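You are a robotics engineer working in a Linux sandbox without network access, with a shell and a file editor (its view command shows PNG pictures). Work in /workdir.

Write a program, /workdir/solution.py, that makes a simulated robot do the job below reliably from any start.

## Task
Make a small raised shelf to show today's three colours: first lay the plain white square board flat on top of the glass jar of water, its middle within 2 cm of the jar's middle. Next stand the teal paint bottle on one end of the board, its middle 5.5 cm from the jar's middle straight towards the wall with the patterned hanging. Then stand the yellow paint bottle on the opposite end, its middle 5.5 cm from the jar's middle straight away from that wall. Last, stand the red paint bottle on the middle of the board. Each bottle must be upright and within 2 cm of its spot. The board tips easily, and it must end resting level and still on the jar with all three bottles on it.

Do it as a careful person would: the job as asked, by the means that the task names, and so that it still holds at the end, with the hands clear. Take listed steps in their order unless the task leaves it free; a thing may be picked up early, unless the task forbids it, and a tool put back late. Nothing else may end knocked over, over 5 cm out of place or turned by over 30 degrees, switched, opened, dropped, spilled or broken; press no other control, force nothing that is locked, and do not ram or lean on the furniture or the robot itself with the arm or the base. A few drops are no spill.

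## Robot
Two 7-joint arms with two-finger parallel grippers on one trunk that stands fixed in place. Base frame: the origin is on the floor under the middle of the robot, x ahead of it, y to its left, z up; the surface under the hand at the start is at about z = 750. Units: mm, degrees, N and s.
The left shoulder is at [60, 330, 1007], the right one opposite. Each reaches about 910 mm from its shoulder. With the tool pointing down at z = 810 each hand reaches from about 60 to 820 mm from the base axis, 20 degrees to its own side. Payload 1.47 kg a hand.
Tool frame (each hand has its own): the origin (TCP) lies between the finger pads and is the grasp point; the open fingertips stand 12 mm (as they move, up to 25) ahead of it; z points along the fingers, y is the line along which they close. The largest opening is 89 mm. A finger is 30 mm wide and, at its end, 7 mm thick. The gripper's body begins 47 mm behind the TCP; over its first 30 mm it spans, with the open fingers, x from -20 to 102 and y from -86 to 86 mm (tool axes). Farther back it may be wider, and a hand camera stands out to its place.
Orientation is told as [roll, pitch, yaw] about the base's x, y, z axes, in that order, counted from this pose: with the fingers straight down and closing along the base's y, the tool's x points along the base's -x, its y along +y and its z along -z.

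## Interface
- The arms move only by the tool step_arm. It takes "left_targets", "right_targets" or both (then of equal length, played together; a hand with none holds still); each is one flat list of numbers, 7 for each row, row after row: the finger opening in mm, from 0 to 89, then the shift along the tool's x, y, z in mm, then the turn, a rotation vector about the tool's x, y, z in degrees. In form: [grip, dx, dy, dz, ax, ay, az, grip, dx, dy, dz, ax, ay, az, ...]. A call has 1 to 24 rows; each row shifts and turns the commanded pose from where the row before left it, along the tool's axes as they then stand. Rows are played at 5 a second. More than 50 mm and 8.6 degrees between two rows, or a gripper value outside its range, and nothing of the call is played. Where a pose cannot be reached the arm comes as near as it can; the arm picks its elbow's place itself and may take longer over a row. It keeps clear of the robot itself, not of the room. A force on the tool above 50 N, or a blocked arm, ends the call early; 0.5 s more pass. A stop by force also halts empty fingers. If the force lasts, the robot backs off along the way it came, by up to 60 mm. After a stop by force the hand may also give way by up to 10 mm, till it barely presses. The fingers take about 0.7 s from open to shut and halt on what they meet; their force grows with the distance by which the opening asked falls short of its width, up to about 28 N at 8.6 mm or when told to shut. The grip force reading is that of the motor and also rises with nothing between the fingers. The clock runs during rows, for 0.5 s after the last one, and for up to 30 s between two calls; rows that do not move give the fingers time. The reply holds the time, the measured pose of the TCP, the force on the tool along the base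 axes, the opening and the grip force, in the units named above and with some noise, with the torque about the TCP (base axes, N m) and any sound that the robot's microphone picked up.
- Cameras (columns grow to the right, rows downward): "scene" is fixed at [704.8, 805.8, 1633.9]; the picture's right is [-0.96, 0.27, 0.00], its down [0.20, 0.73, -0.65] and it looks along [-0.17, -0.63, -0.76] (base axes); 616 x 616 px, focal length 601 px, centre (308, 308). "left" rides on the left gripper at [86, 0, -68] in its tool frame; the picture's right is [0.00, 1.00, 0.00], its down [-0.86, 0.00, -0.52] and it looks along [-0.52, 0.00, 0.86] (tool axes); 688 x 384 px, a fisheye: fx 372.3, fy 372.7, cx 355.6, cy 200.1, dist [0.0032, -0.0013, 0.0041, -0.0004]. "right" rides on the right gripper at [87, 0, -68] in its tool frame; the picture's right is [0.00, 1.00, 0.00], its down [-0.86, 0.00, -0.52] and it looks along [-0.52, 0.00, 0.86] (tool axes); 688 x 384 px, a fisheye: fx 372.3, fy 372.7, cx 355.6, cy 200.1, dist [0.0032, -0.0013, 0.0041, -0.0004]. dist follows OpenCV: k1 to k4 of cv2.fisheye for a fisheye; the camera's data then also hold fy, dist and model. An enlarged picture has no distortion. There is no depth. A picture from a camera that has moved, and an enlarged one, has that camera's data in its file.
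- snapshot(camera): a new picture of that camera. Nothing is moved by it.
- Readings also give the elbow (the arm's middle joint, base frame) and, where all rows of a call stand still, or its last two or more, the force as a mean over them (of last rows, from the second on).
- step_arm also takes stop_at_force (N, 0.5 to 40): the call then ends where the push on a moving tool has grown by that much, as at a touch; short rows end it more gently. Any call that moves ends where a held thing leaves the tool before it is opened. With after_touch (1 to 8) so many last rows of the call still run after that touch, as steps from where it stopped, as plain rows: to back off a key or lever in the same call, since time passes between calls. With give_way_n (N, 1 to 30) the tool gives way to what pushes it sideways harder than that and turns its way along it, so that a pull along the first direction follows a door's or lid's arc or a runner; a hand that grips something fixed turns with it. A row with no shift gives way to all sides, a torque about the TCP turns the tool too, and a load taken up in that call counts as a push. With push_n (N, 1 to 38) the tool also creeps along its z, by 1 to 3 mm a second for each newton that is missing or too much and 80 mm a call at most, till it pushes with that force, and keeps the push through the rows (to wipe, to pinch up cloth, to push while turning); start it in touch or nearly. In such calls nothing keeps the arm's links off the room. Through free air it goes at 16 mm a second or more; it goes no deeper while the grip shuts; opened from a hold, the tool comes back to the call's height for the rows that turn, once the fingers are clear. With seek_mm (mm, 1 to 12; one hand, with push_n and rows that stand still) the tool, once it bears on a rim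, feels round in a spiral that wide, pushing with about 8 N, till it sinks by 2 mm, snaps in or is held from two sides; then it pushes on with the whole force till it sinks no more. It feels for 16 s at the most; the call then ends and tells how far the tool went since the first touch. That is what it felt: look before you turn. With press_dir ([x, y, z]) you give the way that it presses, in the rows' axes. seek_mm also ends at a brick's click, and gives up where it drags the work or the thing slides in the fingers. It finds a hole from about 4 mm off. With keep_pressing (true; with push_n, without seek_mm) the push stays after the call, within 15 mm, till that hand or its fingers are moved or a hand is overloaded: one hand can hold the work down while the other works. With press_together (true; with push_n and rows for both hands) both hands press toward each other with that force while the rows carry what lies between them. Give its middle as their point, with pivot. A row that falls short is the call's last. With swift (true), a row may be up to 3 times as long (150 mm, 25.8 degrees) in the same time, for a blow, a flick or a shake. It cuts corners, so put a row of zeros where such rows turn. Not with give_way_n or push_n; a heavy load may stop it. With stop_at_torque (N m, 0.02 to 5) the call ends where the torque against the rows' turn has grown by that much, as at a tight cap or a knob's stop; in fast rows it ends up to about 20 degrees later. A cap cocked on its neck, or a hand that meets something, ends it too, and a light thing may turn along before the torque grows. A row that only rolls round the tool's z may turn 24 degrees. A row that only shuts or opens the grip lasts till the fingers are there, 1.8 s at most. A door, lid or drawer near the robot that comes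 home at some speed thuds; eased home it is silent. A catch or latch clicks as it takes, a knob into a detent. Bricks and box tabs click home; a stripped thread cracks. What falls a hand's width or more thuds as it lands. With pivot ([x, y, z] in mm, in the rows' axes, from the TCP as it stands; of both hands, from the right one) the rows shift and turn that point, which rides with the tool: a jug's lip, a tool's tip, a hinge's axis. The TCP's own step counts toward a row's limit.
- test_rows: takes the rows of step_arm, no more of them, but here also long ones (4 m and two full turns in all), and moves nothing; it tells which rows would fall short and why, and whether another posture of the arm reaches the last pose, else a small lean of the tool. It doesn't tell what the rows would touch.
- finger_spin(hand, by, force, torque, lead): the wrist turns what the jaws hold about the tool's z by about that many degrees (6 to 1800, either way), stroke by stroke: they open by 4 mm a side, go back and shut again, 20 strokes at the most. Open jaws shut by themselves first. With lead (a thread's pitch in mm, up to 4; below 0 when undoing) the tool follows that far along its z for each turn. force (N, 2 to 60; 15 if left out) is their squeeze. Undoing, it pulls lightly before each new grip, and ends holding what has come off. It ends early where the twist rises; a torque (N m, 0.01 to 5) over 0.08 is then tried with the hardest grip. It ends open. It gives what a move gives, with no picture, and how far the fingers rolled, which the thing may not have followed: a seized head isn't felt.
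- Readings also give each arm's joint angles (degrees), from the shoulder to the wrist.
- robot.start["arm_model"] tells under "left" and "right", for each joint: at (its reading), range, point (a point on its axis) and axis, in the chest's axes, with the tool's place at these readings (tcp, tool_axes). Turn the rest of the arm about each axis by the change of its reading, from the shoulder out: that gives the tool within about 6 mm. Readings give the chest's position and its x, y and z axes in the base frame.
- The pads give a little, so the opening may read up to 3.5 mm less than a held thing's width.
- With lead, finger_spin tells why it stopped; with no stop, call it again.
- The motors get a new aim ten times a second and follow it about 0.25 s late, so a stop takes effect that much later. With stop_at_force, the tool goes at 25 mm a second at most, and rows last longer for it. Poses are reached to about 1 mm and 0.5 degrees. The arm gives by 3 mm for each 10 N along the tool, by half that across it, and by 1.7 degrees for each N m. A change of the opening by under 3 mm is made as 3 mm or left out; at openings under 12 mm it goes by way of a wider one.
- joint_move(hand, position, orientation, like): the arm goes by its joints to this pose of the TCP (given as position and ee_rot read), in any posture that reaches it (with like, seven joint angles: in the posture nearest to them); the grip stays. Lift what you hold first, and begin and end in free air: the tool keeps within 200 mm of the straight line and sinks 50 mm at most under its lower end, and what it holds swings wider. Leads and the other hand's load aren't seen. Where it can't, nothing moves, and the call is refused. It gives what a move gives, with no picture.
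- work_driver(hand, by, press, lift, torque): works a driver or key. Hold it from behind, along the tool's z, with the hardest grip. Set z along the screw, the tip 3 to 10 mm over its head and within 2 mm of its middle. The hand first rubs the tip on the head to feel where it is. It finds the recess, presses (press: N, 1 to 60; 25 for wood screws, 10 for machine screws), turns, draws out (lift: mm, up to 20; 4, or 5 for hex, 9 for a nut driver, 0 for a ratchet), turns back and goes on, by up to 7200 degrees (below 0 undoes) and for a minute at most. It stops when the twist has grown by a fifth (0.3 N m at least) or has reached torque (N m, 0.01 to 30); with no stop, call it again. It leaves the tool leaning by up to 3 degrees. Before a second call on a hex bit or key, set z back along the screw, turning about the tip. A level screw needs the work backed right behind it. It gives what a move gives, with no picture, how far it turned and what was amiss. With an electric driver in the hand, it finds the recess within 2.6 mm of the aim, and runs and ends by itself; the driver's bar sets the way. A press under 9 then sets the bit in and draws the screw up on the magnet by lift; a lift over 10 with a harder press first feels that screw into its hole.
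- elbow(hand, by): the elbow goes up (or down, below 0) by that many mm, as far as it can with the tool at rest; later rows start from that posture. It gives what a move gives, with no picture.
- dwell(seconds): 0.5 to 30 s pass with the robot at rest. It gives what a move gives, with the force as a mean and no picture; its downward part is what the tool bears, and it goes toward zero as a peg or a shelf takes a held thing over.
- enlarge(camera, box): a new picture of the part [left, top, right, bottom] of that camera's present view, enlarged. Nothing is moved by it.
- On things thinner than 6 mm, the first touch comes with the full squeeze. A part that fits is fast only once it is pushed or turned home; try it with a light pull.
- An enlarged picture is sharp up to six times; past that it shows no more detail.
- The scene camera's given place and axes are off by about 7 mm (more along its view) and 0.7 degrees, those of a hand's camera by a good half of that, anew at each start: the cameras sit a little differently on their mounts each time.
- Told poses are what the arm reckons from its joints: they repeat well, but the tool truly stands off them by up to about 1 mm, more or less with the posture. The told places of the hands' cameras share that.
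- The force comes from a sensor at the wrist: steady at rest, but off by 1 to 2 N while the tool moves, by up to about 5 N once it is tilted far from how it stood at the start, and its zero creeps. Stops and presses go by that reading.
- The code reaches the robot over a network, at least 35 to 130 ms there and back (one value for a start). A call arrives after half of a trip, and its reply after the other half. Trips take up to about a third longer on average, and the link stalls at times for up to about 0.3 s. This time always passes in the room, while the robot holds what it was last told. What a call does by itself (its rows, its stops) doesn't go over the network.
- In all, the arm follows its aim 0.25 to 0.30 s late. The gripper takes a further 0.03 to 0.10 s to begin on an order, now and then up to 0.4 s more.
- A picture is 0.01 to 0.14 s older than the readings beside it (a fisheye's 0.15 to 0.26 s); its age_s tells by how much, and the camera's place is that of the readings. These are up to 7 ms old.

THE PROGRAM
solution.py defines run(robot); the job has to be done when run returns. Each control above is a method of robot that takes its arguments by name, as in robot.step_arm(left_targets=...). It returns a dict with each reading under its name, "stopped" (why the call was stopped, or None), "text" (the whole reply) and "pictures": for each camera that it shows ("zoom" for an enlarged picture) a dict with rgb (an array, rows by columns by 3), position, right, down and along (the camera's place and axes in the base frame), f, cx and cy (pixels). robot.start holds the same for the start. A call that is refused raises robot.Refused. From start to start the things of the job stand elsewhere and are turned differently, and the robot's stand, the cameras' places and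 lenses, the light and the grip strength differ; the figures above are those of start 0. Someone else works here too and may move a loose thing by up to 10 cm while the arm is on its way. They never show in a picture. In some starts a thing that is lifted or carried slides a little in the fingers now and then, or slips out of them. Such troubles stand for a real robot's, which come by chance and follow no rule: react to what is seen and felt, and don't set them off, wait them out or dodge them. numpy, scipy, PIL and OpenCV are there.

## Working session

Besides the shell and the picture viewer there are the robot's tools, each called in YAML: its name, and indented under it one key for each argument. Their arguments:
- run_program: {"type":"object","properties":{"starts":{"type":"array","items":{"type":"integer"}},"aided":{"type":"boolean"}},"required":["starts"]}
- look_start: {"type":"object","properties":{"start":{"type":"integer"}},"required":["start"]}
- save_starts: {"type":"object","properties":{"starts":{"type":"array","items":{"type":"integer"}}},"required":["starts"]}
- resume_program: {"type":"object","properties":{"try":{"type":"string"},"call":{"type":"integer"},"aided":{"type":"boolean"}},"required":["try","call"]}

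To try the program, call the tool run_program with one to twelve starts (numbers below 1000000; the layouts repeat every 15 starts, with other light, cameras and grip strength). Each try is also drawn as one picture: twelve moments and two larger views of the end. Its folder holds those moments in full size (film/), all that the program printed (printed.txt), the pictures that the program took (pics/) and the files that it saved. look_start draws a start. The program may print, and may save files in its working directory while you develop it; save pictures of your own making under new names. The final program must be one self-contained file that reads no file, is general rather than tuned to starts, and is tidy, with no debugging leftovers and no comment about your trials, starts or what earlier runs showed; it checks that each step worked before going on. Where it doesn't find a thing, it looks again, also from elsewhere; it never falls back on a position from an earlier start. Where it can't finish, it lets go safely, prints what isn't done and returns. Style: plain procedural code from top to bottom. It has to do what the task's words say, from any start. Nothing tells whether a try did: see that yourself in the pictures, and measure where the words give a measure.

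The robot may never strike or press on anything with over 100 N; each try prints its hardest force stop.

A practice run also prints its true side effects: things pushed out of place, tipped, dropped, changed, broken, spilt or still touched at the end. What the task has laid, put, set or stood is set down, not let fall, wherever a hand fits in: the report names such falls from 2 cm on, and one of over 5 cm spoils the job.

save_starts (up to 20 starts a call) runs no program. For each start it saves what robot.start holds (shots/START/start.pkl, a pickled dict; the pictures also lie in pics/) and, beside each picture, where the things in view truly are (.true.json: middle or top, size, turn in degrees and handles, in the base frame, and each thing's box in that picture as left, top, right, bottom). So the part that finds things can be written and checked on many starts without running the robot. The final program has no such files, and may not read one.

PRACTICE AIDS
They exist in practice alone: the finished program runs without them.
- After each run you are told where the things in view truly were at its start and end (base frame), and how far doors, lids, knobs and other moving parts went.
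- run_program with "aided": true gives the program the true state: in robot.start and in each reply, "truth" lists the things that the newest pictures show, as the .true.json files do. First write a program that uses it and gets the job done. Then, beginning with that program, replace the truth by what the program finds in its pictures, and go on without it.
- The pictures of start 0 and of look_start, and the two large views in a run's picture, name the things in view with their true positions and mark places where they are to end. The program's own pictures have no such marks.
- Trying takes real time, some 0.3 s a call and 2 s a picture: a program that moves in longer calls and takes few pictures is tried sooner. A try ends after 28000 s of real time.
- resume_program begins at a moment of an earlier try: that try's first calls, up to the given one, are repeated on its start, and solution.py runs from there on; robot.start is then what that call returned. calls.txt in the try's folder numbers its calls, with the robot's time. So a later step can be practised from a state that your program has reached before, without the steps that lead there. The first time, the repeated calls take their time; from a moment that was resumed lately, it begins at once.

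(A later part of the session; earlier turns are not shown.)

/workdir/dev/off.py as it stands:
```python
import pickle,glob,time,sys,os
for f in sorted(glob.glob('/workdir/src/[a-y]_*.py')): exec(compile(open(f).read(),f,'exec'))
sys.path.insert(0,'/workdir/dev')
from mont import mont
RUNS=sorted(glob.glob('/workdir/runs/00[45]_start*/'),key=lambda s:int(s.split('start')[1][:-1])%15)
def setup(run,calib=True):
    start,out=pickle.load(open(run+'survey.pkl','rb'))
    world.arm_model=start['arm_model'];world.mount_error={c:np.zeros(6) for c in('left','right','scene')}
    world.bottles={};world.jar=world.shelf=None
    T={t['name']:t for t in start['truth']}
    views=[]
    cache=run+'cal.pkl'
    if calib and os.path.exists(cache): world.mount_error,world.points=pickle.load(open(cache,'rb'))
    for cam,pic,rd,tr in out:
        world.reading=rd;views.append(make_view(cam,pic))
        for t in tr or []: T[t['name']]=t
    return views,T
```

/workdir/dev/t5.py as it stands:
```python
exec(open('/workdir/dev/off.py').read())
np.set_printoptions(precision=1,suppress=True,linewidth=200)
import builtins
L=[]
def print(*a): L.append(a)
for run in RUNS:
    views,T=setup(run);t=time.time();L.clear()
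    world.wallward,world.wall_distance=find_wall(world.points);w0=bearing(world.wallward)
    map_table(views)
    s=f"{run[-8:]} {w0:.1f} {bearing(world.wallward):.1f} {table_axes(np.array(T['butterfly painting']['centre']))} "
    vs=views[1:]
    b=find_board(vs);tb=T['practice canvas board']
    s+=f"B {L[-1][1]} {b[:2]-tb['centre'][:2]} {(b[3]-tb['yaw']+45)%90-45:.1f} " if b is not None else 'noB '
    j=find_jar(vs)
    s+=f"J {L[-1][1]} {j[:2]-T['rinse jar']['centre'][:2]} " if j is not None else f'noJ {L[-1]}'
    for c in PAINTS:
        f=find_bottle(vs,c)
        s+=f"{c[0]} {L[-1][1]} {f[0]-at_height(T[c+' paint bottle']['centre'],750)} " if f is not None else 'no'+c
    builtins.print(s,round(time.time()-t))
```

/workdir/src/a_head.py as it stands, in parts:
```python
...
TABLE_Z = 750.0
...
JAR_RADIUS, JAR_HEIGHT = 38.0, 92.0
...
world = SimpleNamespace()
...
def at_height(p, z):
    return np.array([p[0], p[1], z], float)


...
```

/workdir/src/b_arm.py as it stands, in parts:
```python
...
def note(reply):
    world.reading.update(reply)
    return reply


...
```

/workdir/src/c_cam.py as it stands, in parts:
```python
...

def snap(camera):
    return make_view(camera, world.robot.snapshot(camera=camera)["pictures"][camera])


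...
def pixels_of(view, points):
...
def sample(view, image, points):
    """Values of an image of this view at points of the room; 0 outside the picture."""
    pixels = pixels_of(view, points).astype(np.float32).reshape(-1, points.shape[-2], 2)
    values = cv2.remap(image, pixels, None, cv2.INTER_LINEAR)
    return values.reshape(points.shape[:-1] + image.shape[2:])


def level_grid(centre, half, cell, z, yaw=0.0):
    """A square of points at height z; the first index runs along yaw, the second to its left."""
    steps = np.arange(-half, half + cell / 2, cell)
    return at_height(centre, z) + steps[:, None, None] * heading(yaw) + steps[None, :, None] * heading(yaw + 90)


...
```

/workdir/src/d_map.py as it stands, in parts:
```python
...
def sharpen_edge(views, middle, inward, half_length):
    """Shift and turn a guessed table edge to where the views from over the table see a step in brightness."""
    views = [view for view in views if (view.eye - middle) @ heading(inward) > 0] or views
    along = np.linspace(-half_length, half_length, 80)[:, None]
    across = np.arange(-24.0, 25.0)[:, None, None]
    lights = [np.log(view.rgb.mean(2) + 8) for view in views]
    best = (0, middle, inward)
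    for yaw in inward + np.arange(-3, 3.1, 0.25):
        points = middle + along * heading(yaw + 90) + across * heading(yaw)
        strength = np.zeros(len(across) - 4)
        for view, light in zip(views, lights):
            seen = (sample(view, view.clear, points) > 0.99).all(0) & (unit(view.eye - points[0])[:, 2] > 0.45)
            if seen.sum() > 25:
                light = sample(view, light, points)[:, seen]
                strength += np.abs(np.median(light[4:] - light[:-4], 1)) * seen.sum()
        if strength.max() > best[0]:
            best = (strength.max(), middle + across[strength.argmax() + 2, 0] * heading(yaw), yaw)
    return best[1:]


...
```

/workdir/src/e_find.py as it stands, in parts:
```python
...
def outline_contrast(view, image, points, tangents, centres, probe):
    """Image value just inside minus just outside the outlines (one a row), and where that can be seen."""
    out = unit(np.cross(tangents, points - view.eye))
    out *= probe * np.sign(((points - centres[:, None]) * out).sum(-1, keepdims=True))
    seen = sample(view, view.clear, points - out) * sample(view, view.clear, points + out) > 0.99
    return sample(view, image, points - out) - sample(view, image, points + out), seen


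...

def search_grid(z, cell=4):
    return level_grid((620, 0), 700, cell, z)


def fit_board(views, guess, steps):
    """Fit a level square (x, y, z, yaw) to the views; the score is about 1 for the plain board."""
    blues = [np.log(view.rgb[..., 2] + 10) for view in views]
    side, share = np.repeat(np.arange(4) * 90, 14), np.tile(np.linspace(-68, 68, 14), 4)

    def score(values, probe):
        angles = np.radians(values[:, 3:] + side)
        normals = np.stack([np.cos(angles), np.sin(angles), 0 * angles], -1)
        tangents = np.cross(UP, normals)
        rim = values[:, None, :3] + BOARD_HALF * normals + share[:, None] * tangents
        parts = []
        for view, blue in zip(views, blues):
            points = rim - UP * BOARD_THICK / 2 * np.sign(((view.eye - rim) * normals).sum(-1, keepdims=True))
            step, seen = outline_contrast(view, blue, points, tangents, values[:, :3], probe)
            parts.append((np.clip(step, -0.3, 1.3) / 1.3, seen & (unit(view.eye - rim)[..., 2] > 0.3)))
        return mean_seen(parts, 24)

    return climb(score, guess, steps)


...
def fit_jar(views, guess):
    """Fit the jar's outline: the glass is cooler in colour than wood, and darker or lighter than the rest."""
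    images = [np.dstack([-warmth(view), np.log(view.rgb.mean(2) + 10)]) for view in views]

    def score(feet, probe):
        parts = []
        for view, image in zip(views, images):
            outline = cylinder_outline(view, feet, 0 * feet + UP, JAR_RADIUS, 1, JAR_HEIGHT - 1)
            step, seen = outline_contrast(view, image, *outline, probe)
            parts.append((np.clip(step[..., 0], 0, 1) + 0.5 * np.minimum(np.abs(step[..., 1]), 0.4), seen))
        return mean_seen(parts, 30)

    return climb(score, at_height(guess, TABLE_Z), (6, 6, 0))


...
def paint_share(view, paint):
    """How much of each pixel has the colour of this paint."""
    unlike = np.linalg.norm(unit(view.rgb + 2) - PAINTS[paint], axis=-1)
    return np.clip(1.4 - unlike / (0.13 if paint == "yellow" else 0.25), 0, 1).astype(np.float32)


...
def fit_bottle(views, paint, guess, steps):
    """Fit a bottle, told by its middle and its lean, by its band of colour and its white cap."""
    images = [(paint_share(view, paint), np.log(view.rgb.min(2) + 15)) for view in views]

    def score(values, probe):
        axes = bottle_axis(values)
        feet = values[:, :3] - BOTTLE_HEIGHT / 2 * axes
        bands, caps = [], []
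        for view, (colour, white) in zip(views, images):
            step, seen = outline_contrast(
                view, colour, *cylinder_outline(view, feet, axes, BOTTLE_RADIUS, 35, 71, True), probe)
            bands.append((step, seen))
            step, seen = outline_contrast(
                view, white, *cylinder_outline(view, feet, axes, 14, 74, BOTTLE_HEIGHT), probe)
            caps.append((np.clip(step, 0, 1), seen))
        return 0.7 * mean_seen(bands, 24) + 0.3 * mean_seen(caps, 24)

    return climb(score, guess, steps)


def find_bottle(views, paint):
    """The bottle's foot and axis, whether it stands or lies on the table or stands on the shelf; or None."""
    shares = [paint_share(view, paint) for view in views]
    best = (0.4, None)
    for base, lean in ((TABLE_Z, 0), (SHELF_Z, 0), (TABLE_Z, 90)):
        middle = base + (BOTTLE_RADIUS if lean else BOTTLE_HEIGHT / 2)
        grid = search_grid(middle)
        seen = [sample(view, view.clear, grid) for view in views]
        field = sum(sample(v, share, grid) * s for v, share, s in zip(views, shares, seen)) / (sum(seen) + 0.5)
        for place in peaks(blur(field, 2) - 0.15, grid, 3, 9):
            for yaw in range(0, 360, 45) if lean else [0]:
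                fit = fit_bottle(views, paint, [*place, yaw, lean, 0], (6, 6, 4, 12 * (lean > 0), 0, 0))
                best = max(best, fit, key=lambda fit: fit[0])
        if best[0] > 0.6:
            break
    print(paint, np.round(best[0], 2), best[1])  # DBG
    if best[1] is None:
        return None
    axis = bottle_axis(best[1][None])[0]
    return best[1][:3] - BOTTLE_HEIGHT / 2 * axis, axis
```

View /workdir/dev/o.png

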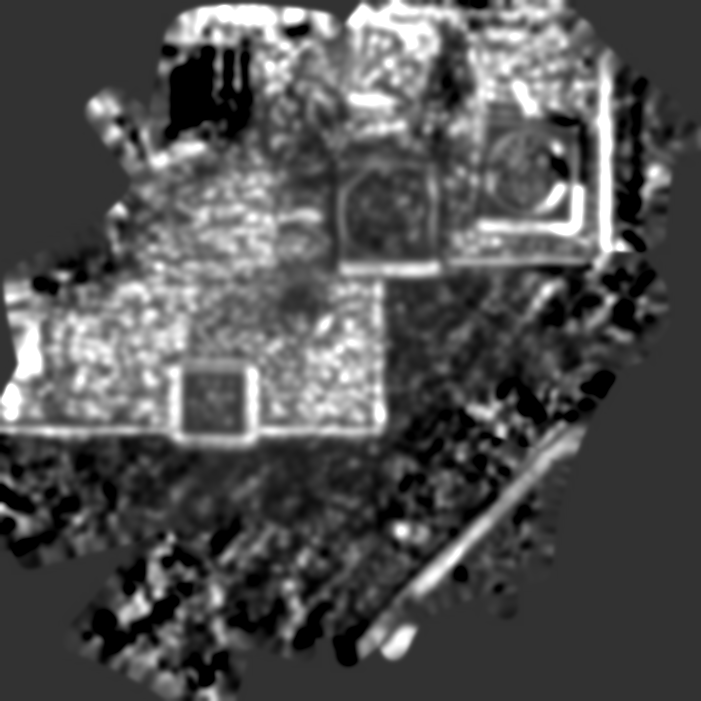

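```bash
cd /workdir; python3 - <<'E'
s=open('src/d_map.py').read()
s=s.replace("across = np.arange(-24.0, 25.0)","across = np.arange(-30.0, 56.0)").replace("np.arange(-3, 3.1, 0.25)","np.arange(-4, 4.1, 0.25)")
open('src/d_map.py','w').write(s)
s=open('src/c_cam.py').read()
s=s.replace('''def snap(camera):
''','''def snap(camera):
    note(world.robot.dwell(seconds=0.5))
''')
open('src/c_cam.py','w').write(s)
s=open('src/e_find.py').read()
s=s.replace('''    seen = sample(view, view.clear, points - out) * sample(view, view.clear, points + out) > 0.99
    return sample(view, image, points - out) - sample(view, image, points + out), seen
''','''    (inner, outer), clear = sample(view, (image, view.clear), np.stack([points - out, points + out]))
    return inner - outer, clear.min(0) > 0.99
''')
s=s.replace('''def search_grid(''','''def nearest_views(views, place, count=4):
    """The views that show this place from nearest by."""
    showing = [view for view in views if sample(view, view.clear, level_grid(place, 20, 20, place[2])).mean() > 0.5]
    return sorted(showing or views, key=lambda view: np.linalg.norm(view.eye - place))[:count]


def search_grid(''')
s=s.replace('''    blues = [np.log(view.rgb[..., 2] + 10) for view in views]
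''','''    views = nearest_views(views, np.array(guess[:3]))
    blues = [view.rgb[..., 2] / np.percentile(view.rgb[..., 2], 99) for view in views]
''').replace("np.clip(step, -0.3, 1.3) / 1.3, seen","np.tanh(step / 0.5) / 0.8, seen")
s=s.replace('''    images = [np.dstack([-warmth''','''    views = nearest_views(views, at_height(guess, TABLE_Z + JAR_HEIGHT / 2))
    images = [np.dstack([-warmth''')
s=s.replace('''    images = [(paint_share(view, paint), np''','''    views = nearest_views(views, np.array(guess[:3]))
    images = [(paint_share(view, paint), np''')
s=s.replace("        if best[0] > 0.6:\n","        print('  ', paint, base, lean, np.round(best[0], 2))  # DBG\n        if best[0] > 0.48:\n").replace("best = (0.4, None)","best = (0.35, None)")
open('src/e_find.py','w').write(s)
s=open('src/c_cam.py').read()
s=s.replace('''    """Values of an image of this view at points of the room; 0 outside the picture."""
    pixels = pixels_of(view, points).astype(np.float32).reshape(-1, points.shape[-2], 2)
    values = cv2.remap(image, pixels, None, cv2.INTER_LINEAR)
    return values.reshape(points.shape[:-1] + image.shape[2:])
''','''    """Values of an image of this view (or of a tuple of them) at points of the room; 0 outside the picture."""
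    pixels = pixels_of(view, points).astype(np.float32).reshape(-1, points.shape[-2], 2)
    values = [cv2.remap(layer, pixels, None, cv2.INTER_LINEAR).reshape(points.shape[:-1] + layer.shape[2:])
              for layer in (image if isinstance(image, tuple) else [image])]
    return values if isinstance(image, tuple) else values[0]
''')
open('src/c_cam.py','w').write(s)
E
export OMP_NUM_THREADS=1 OPENBLAS_NUM_THREADS=1; timeout 560 python3 dev/t5.py
```

```text
_start0/ -44.5 -44.8 [427.8 -14.7] B 1.09 [-1.   0.2] 0.2 J [0.95, 0.48, 0.4, 0.38] [-2.5 -0.5] t 0.44 [-4.1  2.4  4.4] y 0.52 [-1.6 -0.1  1.4] r 0.58 [-2.9 -0.5  1.2]  23
start16/ -45.9 -44.4 [427.7 -18.4] B 1.04 [-2.8  2. ] 1.0 J [0.95, 0.53, 0.42, 0.29] [-1.1  0. ] t 0.48 [ 3.  -1.6 -3. ] y 0.55 [-1.1  0.5  1.4] r 0.55 [ 5.4 -0.5 -3.8]  12
start17/ -44.7 -45.2 [427.3 -15.3] B 1.06 [3.2 2. ] -0.2 J [0.94, 0.5, 0.5, 0.41] [ 1.1 -0.6] t 0.44 [-2.5 -0.1  6. ] y 0.57 [ 2.7 -1.   1.6] r 0.56 [-1.6  1.   3.4]  15
start18/ -45.2 -45.0 [427.3 -18.8] B 0.96 [-1.8  0. ] 0.2 J [0.96, 0.43, 0.41, 0.39] [0.  0.5] t 0.46 [ 0.  -2.5 -0.6] y 0.53 [ 2.7 -2.5 -3.4] r 0.57 [-2.5 -0.5  2. ]  17
start19/ -44.7 -45.2 [427.4 -14.3] B 0.92 [-1.2 -1.2] 0.0 J [0.86, 0.54, 0.46, 0.4] [-1.  -1.4] t 0.41 [-0.5 -1.6  0.6] y 0.49 [ 1.4 -1.4  0.4] r 0.53 [ 0.6 -0.6 -2. ]  18
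start20/ 0.2 -0.0 [427.4 -21.5] B 0.94 [1.2 3.2] -0.8 J [1.03, 0.67, 0.42, 0.37] [0.6 1. ] t 0.6 [ 1.9 -0.7 -0.6] y 0.55 [ 4.2 -2.1 -2.8] r 0.6 [ 4.  -1.  -4.2]  10
start21/ -43.3 -44.8 [425.6 -17.3] B 1.02 [ 1.2 -0.2] 0.0 J [0.9, 0.5, 0.44, 0.43] [-0.1 -0.5] t 0.41 [-1.3  1.9  7.2] y 0.49 [ 4.9 -3.6  0.8] r 0.46 [ 3.2 -1.6  1.2]  25
start22/ -44.4 -45.1 [429.7 -16.4] B 1.11 [3.2 2. ] 0.0 J [0.93, 0.45, 0.43, 0.33] [-0.5 -0.1] t 0.44 [-3.7  2.1  5.4] y 0.61 [1.  0.5 0. ] r 0.54 [-2.   1.6  1. ]  19
start23/ 0.5 0.0 [428.6 -16.9] B 1.05 [-2.2  0. ] 0.2 J [1.13, 0.74, 0.41, 0.25] [-1.6 -1.1] t 0.69 [-0.5 -2.   1.8] y 0.5 [ 3.3 -2.4 -0.8] r 0.63 [-1.4 -0.5  3.6]  13
start24/ 0.3 0.0 [429.2 -19.5] B 1.0 [-2.2  1.2] -0.2 J [1.0, 0.69, 0.41, 0.34] [-3.   0.1] t 0.68 [ 0.1 -1.1 -0.2] y 0.58 [ 2.4 -1.5 -0.8] r 0.65 [-2.  -0.1  1.8]  10
start25/ -0.2 -0.2 [430.6 -14.7] B 1.06 [-3.8 -0.2] 0.0 J [0.89, 0.58, 0.39, 0.38] [-1.5  0.5] t 0.58 [ 1.  -0.5  0.4] y 0.54 [ 1.8 -1.5  0.2] r 0.56 [ 1.6 -1.4 -1.8]  11
start26/ -44.8 -45.0 [427.4 -17.9] B 1.05 [3. 2.] -0.8 J [0.98, 0.53, 0.39, 0.31] [0.4 0.4] t 0.43 [ 2.4 -1.6  0. ] y 0.55 [ 4.6 -2.6 -1. ] r 0.58 [0.6 0.  2. ]  17
start27/ -45.4 -44.9 [427.3 -14.9] B 1.0 [-2.   0.8] 0.2 J [1.05, 0.52, 0.47, 0.37] [-2.5 -0.9] t 0.38 [-4.8 -0.5  8.2] y 0.41 [ 1.9 -3.5  1. ] r 0.41 [11.7 -3.  -6.6]  25
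start14/ -0.3 0.2 [427.9 -18.3] B 1.06 [-2.2  0. ] 0.0 J [0.95, 0.74, 0.35, 0.34] [-2.6 -0.6] t 0.55 [ 2.9 -2.1  0. ] y 0.57 [-5.5  3.   6.8] r 0.49 [-1.9  1.5  5.2]  12
```

```bash
cd /workdir && ls -la . src dev && wc -l src/*.py && cat src/a_head.py src/b_arm.py
```

```text
.:
total 48
drwxr-xr-x  8 agent agent  4096 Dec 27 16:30 .
drwxr-xr-x 22 root  root   4096 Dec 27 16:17 ..
drwxr-xr-x  2 agent agent  4096 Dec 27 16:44 dev
drwxr-xr-x  2 agent agent  4096 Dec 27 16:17 pics
drwxr-xr-x 18 agent agent  4096 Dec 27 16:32 runs
drwxr-xr-x 17 agent agent  4096 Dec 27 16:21 shots
-rw-r--r--  1 agent agent 15923 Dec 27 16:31 solution.py
drwxr-xr-x  2 agent agent  4096 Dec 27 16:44 src
drwxr-xr-x  3 agent agent  4096 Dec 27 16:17 start0

dev:
total 10540
drwxr-xr-x 2 agent agent    4096 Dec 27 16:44 .
drwxr-xr-x 8 agent agent    4096 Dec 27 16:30 ..
-rw-r--r-- 1 agent agent     997 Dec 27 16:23 common.py
-rw-r--r-- 1 agent agent    1567 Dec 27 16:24 e1.py
-rw-r--r-- 1 agent agent    2590 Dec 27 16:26 e2.py
-rw-r--r-- 1 agent agent    1741 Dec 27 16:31 e3.py
-rw-r--r-- 1 agent agent    2827 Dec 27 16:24 lib0.py
-rw-r--r-- 1 agent agent 4297851 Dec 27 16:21 m0.png
-rw-r--r-- 1 agent agent 4145788 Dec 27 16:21 m1.png
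-rw-r--r-- 1 agent agent 2076385 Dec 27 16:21 m2.png
-rw-r--r-- 1 agent agent     726 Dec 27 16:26 mont.py
-rw-r--r-- 1 agent agent  207875 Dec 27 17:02 o.png
-rw-r--r-- 1 agent agent     849 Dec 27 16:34 off.py
-rw-r--r-- 1 agent agent     511 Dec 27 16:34 t1.py
-rw-r--r-- 1 agent agent     616 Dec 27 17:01 t2.py
-rw-r--r-- 1 agent agent     796 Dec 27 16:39 t3.py
-rw-r--r-- 1 agent agent     888 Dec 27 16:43 t4.py
-rw-r--r-- 1 agent agent     945 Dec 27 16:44 t5.py

src:
total 56
drwxr-xr-x 2 agent agent  4096 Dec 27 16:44 .
drwxr-xr-x 8 agent agent  4096 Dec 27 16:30 ..
-rw-r--r-- 1 agent agent  1919 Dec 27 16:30 a_head.py
-rw-r--r-- 1 agent agent 12263 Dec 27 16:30 b_arm.py
-rw-r--r-- 1 agent agent  8546 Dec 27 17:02 c_cam.py
-rw-r--r-- 1 agent agent  6262 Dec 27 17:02 d_map.py
-rw-r--r-- 1 agent agent  9870 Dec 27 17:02 e_find.py
   70 src/a_head.py
  265 src/b_arm.py
  173 src/c_cam.py
  117 src/d_map.py
  203 src/e_find.py
  828 total
"""Lay the white board on the water jar and stand three paint bottles on it.

The board is wider than the jaws, so it is slid part way over a free edge of
the table and pinched by its faces.  Units: mm, degrees, N; base frame.
"""
from itertools import combinations, product
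from types import SimpleNamespace

import cv2
import numpy as np
from scipy import ndimage
from scipy.optimize import least_squares
from scipy.spatial.transform import Rotation

HANDS = ("left", "right")
SIDE = {"left": 1, "right": -1}
UP = np.array([0.0, 0.0, 1.0])
FINGERS_DOWN = np.diag([-1.0, 1.0, -1.0])

TABLE_Z = 750.0
BOARD_HALF, BOARD_THICK = 75.0, 4.0
JAR_RADIUS, JAR_HEIGHT = 38.0, 92.0
BOTTLE_RADIUS, BOTTLE_HEIGHT = 16.5, 98.0
SHELF_Z = TABLE_Z + JAR_HEIGHT + BOARD_THICK
CLUTTER_Z = TABLE_Z + 45.0

world = SimpleNamespace()


class Trouble(Exception):
    """A step did not work; the text says which."""


# ---------------------------------------------------------------- geometry

def unit(v):
    return v / (np.linalg.norm(v, axis=-1, keepdims=True) + 1e-12)


def heading(angle):
    return np.array([np.cos(np.radians(angle)), np.sin(np.radians(angle)), 0.0])


def bearing(v):
    return np.degrees(np.arctan2(v[1], v[0]))


def at_height(p, z):
    return np.array([p[0], p[1], z], float)


def apart(a, b):
    return float(np.hypot(a[0] - b[0], a[1] - b[1]))


def turn(axis, angle):
    return Rotation.from_euler(axis, angle, degrees=True).as_matrix()


def aim(yaw, tilt, roll):
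    """Tool axes with the fingers leaning by tilt towards yaw; roll 180 puts the camera on top."""
    return turn("z", yaw) @ turn("y", -tilt) @ FINGERS_DOWN @ turn("z", roll)


def between(a, b, share):
    """The pose that lies this share of the way from pose a to pose b."""
    swing = Rotation.from_matrix(a[1].T @ b[1]).as_rotvec()
    return a[0] + (b[0] - a[0]) * share, a[1] @ Rotation.from_rotvec(swing * share).as_matrix()


# ---------------------------------------------------------------- model of the arms

def forward(hand, joints):
    """Tool places, tool axes, joint points and joint axes for rows of joint angles."""
    model = world.arm_model[hand]
    rot = np.tile(np.array(world.reading["chest axes"], float).T, (len(joints), 1, 1))
    shift = np.tile(np.array(world.reading["chest position"], float), (len(joints), 1))
    points, axes = [], []
    for axis, point, angle in zip(unit(np.array(model["axis"])), np.array(model["point"]),
                                  np.radians(joints - model["at"]).T):
        points.append(rot @ point + shift)
        axes.append(rot @ axis)
        step = Rotation.from_rotvec(np.outer(angle, axis)).as_matrix()
        shift = points[-1] - rot @ step @ point
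        rot = rot @ step
    return (rot @ np.array(model["tcp"]) + shift, rot @ np.array(model["tool_axes"]).T,
            np.stack(points, 1), np.stack(axes, 1))


def inverse(hand, places, rots, joints, rounds):
    """Joint angles near the given ones that reach the poses, and which of them do."""
    low, high = np.array(world.arm_model[hand]["range"]).T + [[3], [-3]]
    for left in range(rounds, -1, -1):
        place, rot, points, axes = forward(hand, joints)
        miss = np.hstack([(places - place) / 300, Rotation.from_matrix(rots @ rot.transpose(0, 2, 1)).as_rotvec()])
        if left == 0:
            return joints, np.linalg.norm(miss, axis=1) < 0.01
        jacobian = np.concatenate([np.cross(axes, place[:, None] - points) / 300, axes], 2).transpose(0, 2, 1)
        ease = 0.08 * (left > 2) * ((low + high - 2 * joints) / (high - low)) ** 5
        miss -= (jacobian @ ease[..., None])[..., 0]
        pull = np.linalg.solve(jacobian @ jacobian.transpose(0, 2, 1) + 1e-3 * np.eye(6), miss[..., None])
        step = np.degrees((jacobian.transpose(0, 2, 1) @ pull)[..., 0] + ease)
        step *= np.minimum(1, 25 / (np.abs(step).max(1, keepdims=True) + 1e-9))
        joints = np.clip(joints + step, low, high)


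def tip_length(opening):
    """How far the fingertips stand ahead of the TCP."""
    return np.interp(opening, [0, 25, 50, 70, 89], [25, 25, 23, 19, 12])


def hand_spheres(opening):
    """Spheres (x, y, z, radius) in the tool frame that cover the gripper; the first 16 are the finger ends."""
    tip, pad = tip_length(opening), opening / 2
    spheres = [(x, s * (pad + r), tip - back, r) for s in (-1, 1) for x in (-10, 10)
               for back, r in ((5, 4.5), (15, 6), (27, 7), (39, 7))]
    for s in (-1, 1):
        spheres += [(0, s * (pad + 13), tip - 52, 14), (0, s * (pad + 28), tip - 68, 14),
                    (0, s * 34, -66, 21), (0, s * 24, -92, 30)]
    spheres += [(0, 0, -66, 21), (0, 0, -122, 45), (0, 0, -165, 48), (-45, 0, -112, 32),
                (87, 0, -78, 24), (60, 0, -108, 14)]
    return np.array(spheres, float)


def arm_spheres(hand, joints, opening):
    """Centres and radii of spheres over the gripper, the wrist, the forearm and the elbow, in this order."""
    place, rot, points, axes = forward(hand, joints)
    gripper = hand_spheres(opening)
    elbow, wrist = points[:, 3], points[:, 4]
    forearm = axes[:, 4] * ((elbow - wrist) * axes[:, 4]).sum(1, keepdims=True)
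    links = [place - 205 * rot[..., 2], place - 245 * rot[..., 2]]
    links += [wrist + share * forearm for share in (0, 0.2, 0.4, 0.6, 0.8, 1)] + [elbow, points[:, 2]]
    centres = np.concatenate([place[:, None] + gripper[:, :3] @ rot.transpose(0, 2, 1), np.stack(links, 1)], 1)
    return centres, np.r_[gripper[:, 3], 50, 50, np.full(8, 62.0)]


def post_gap(points, place, radius, top):
    """Distance from points to an upright cylinder."""
    out = np.hypot(points[..., 0] - place[0], points[..., 1] - place[1]) - radius
    over = points[..., 2] - top
    return np.where(out > 0, np.hypot(out, np.maximum(over, 0)), np.maximum(out, over))


def clearance(hand, joints, opening, posts, touching=False):
    """Least gap between the arm and the room, the robot and the posts; the links count 20 mm stouter."""
    centres, radii = arm_spheres(hand, joints, opening)
    x, y, z = np.moveaxis(centres, -1, 0)
    gap = surface_gap(centres)
    if touching:
        gap[:, :16] = 1e3
    for post in posts:
        gap = np.minimum(gap, post_gap(centres, *post))
    plate = np.linalg.norm(np.maximum([np.abs(x - 20) - 150, np.abs(y) - 465, z - 742], 0), axis=0)
    gap = np.minimum(gap, np.minimum(plate, post_gap(centres, (-70, 0), 25, 2000)))
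    for name in HANDS:
        part = slice(0, -4 if name == hand else None)
        gap[:, part] = np.minimum(gap[:, part], post_gap(centres[:, part], shoulder(name), 70, 1075))
    other = other_hand(hand)
    for centre, radius in zip(*spheres_now(other, 16)):
        gap = np.minimum(gap, np.linalg.norm(centres - centre, axis=-1) - radius - 15)
    return (gap - radii - 20 * (radii > 49)).min(1)


def spheres_now(hand, first=0):
    centres, radii = arm_spheres(hand, joints_of(hand)[None], world.reading[hand + "_width"])
    return centres[0, first:], radii[first:]


def shoulder(hand):
    return np.array(world.arm_model[hand]["point"][0]) + world.reading["chest position"]


def other_hand(hand):
    return HANDS[1 - HANDS.index(hand)]


def standing_posts(but=None):
    """The jar, the shelf and the bottles, as upright cylinders (place, radius, top)."""
    posts = [(foot, BOTTLE_RADIUS, foot[2] + BOTTLE_HEIGHT) for name, foot in world.bottles.items() if name != but]
    if world.jar is not None:
        posts.append((world.jar, JAR_RADIUS, TABLE_Z + JAR_HEIGHT))
    if world.shelf is not None:
        posts.append((world.shelf, BOARD_HALF * 2 ** 0.5, SHELF_Z))
    return posts


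def rank_routes(hand, routes, opening, posts, touching=False, joints=None):
    """Try each route (a list of tool poses) from several postures.

    Returns (cost, route number, first joints, last joints) for those that are clear, the best first.
    """
    if joints is None:
        seeds = [joints_of(hand)] + [
            np.array([SIDE[hand] * swing, lean, -SIDE[hand] * swing, 100, twist, bend, spin])
            for (swing, lean), (twist, bend), spin
            in product([(0, 10), (70, -30), (-70, 50)], [(0, 60), (90, 40), (-90, 40)], [-100, 100])]
    else:
        seeds = [joints]
    number = np.repeat(np.arange(len(routes)), len(seeds))
    first = now = np.tile(seeds, (len(routes), 1))
    low, high = np.array(world.arm_model[hand]["range"]).T
    gap, slack, strain = (np.full(len(now), value) for value in (1e3, 1e3, 0.0))
    stages = [(0, 1.0)] + [(k, share) for k in range(1, len(routes[0])) for share in (0.25, 0.5, 0.75, 1.0)]
    for k, share in stages:
        poses = {n: between(routes[n][max(k - 1, 0)], routes[n][k], share) for n in set(number)}
        new, good = inverse(hand, np.array([poses[n][0] for n in number]), np.array([poses[n][1] for n in number]),
                            now, 8 if k else 40)
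        if k:
            good &= np.abs(new - now).max(1) < 70
        else:
            first = new
        gap = np.minimum(gap, clearance(hand, new, opening, posts, touching))
        slack = np.minimum(slack, np.minimum(np.minimum(new - low, high - new).min(1), new[:, 3] - 38))
        points = forward(hand, new)[2]
        strain = np.maximum(strain, np.maximum(1150 - points[:, 3, 2], 0) / 150
                            + np.maximum(12 - np.abs(new[:, 5]), 0) / 15)
        good &= (gap > 2) & (slack > -8)
        number, first, now, gap, slack, strain = (v[good] for v in (number, first, new, gap, slack, strain))
        if not len(number):
            return []
    cost = (40 / (np.minimum(gap, 50) + 3) + np.maximum(25 - slack, 0) / 10 + strain
            + np.abs(first - joints_of(hand)).sum(1) / 400)
    return [(cost[i], number[i], first[i], now[i]) for i in np.argsort(cost)]


# ---------------------------------------------------------------- moving

def note(reply):
    world.reading.update(reply)
    return reply


def joints_of(hand):
    return np.array(world.reading[hand + "_joint angles"], float)


def pose_of(hand):
    rot = Rotation.from_euler("xyz", world.reading[hand + "_ee_rot"], degrees=True).as_matrix()
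    return np.array(world.reading[hand + "_position"], float), rot @ FINGERS_DOWN


def rows_through(hand, poses, step, swing=7.0):
    """Rows that lead straight from pose to pose, beginning where the hand stands."""
    rows, last = [], pose_of(hand)
    for pose in poses:
        way = pose[0] - last[0]
        twist = Rotation.from_matrix(last[1].T @ pose[1]).as_rotvec(degrees=True)
        count = int(max(np.linalg.norm(way) / step, np.linalg.norm(twist) / swing)) + 1
        for k in range(count):
            rows.append([world.opening[hand], *between(last, pose, k / count)[1].T @ way / count, *twist / count])
        last = pose
    return rows


def targets(hand, rows):
    return {hand + "_targets": [float(value) for row in rows for value in row]}


def glide(hand, poses, step=35.0, **options):
    """Move straight through the poses; returns why the move stopped early, or None."""
    rows = rows_through(hand, poses, step) + [[world.opening[hand]] + [0] * 6]
    for start in range(0, len(rows), 24):
        reply = note(world.robot.step_arm(**targets(hand, rows[start:start + 24]), **options))
        if reply["stopped"]:
            return reply["stopped"]
    return None


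def shift(hand, way, step=25.0, **options):
    place, rot = pose_of(hand)
    return glide(hand, [(place + way, rot)], step, **options)


def set_fingers(hand, *openings):
    """Go through these openings, one row each, and return the width that is reached."""
    world.opening[hand] = openings[-1]
    rows = [[opening] + [0] * 6 for opening in openings + openings[-1:]]
    note(world.robot.step_arm(**targets(hand, rows)))
    return world.reading[hand + "_width"]


def can_glide(hand, poses):
    rows = rows_through(hand, poses, 400.0, 60.0)
    return "fall short" not in world.robot.test_rows(**targets(hand, rows))["text"]


def swing_to(hand, pose, joints):
    """Go by the joints to a pose in free air, if the way there is clear."""
    way = np.linspace(joints_of(hand), joints, 24)
    gaps = clearance(hand, way, world.opening[hand], standing_posts())
    if gaps.min() < min(25, gaps[0] - 2, gaps[-1] - 2):
        return False
    orientation = Rotation.from_matrix(pose[1] @ FINGERS_DOWN).as_euler("xyz", degrees=True)
    try:
        note(world.robot.joint_move(hand=hand, position=pose[0].tolist(), orientation=orientation.tolist(),
                                    like=joints.tolist()))
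    except world.robot.Refused as e:
        print('refused', e)  # DBG
        return False
    return np.linalg.norm(pose_of(hand)[0] - pose[0]) < 10


def enter_route(hand, routes, ranking):
    """Bring the hand to the head of the best route that the robot can follow; returns its number."""
    for attempt in range(2):
        tried = []
        for cost, number, joints, _ in ranking:
            if len(tried) == 8:
                break
            if any(number == n and np.abs(joints - q).max() < 30 for n, q in tried):
                continue
            tried.append((number, joints))
            route = routes[number]
            if swing_to(hand, route[0], joints) and (len(route) == 1 or can_glide(hand, route[1:])):
                print('enter', hand, number, round(cost, 2), np.round(joints), 'tries', attempt, len(tried))  # DBG
                return number
        if attempt == 0 and ranking:
            park(hand, by_detour=False)
    return None


def park(hand, by_detour=True):
    """Fold the hand away, high up before its own shoulder."""
    place = at_height(shoulder(hand), 1090) + [290, 90 * SIDE[hand], 0]
    if np.linalg.norm(pose_of(hand)[0] - place) < 20:
        return
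    routes = [[(place, aim(15 * SIDE[hand], 10, roll))] for roll in (90, 135, 180, 225, 270)]
    for _ in range(3 if by_detour else 1):
        for _, number, joints, _ in rank_routes(hand, routes, world.opening[hand], standing_posts())[:20]:
            if swing_to(hand, routes[number][0], joints):
                return
        here = pose_of(hand)[0]
        shift(hand, 70 * UP + 0.2 * (place - here), stop_at_force=15)
```

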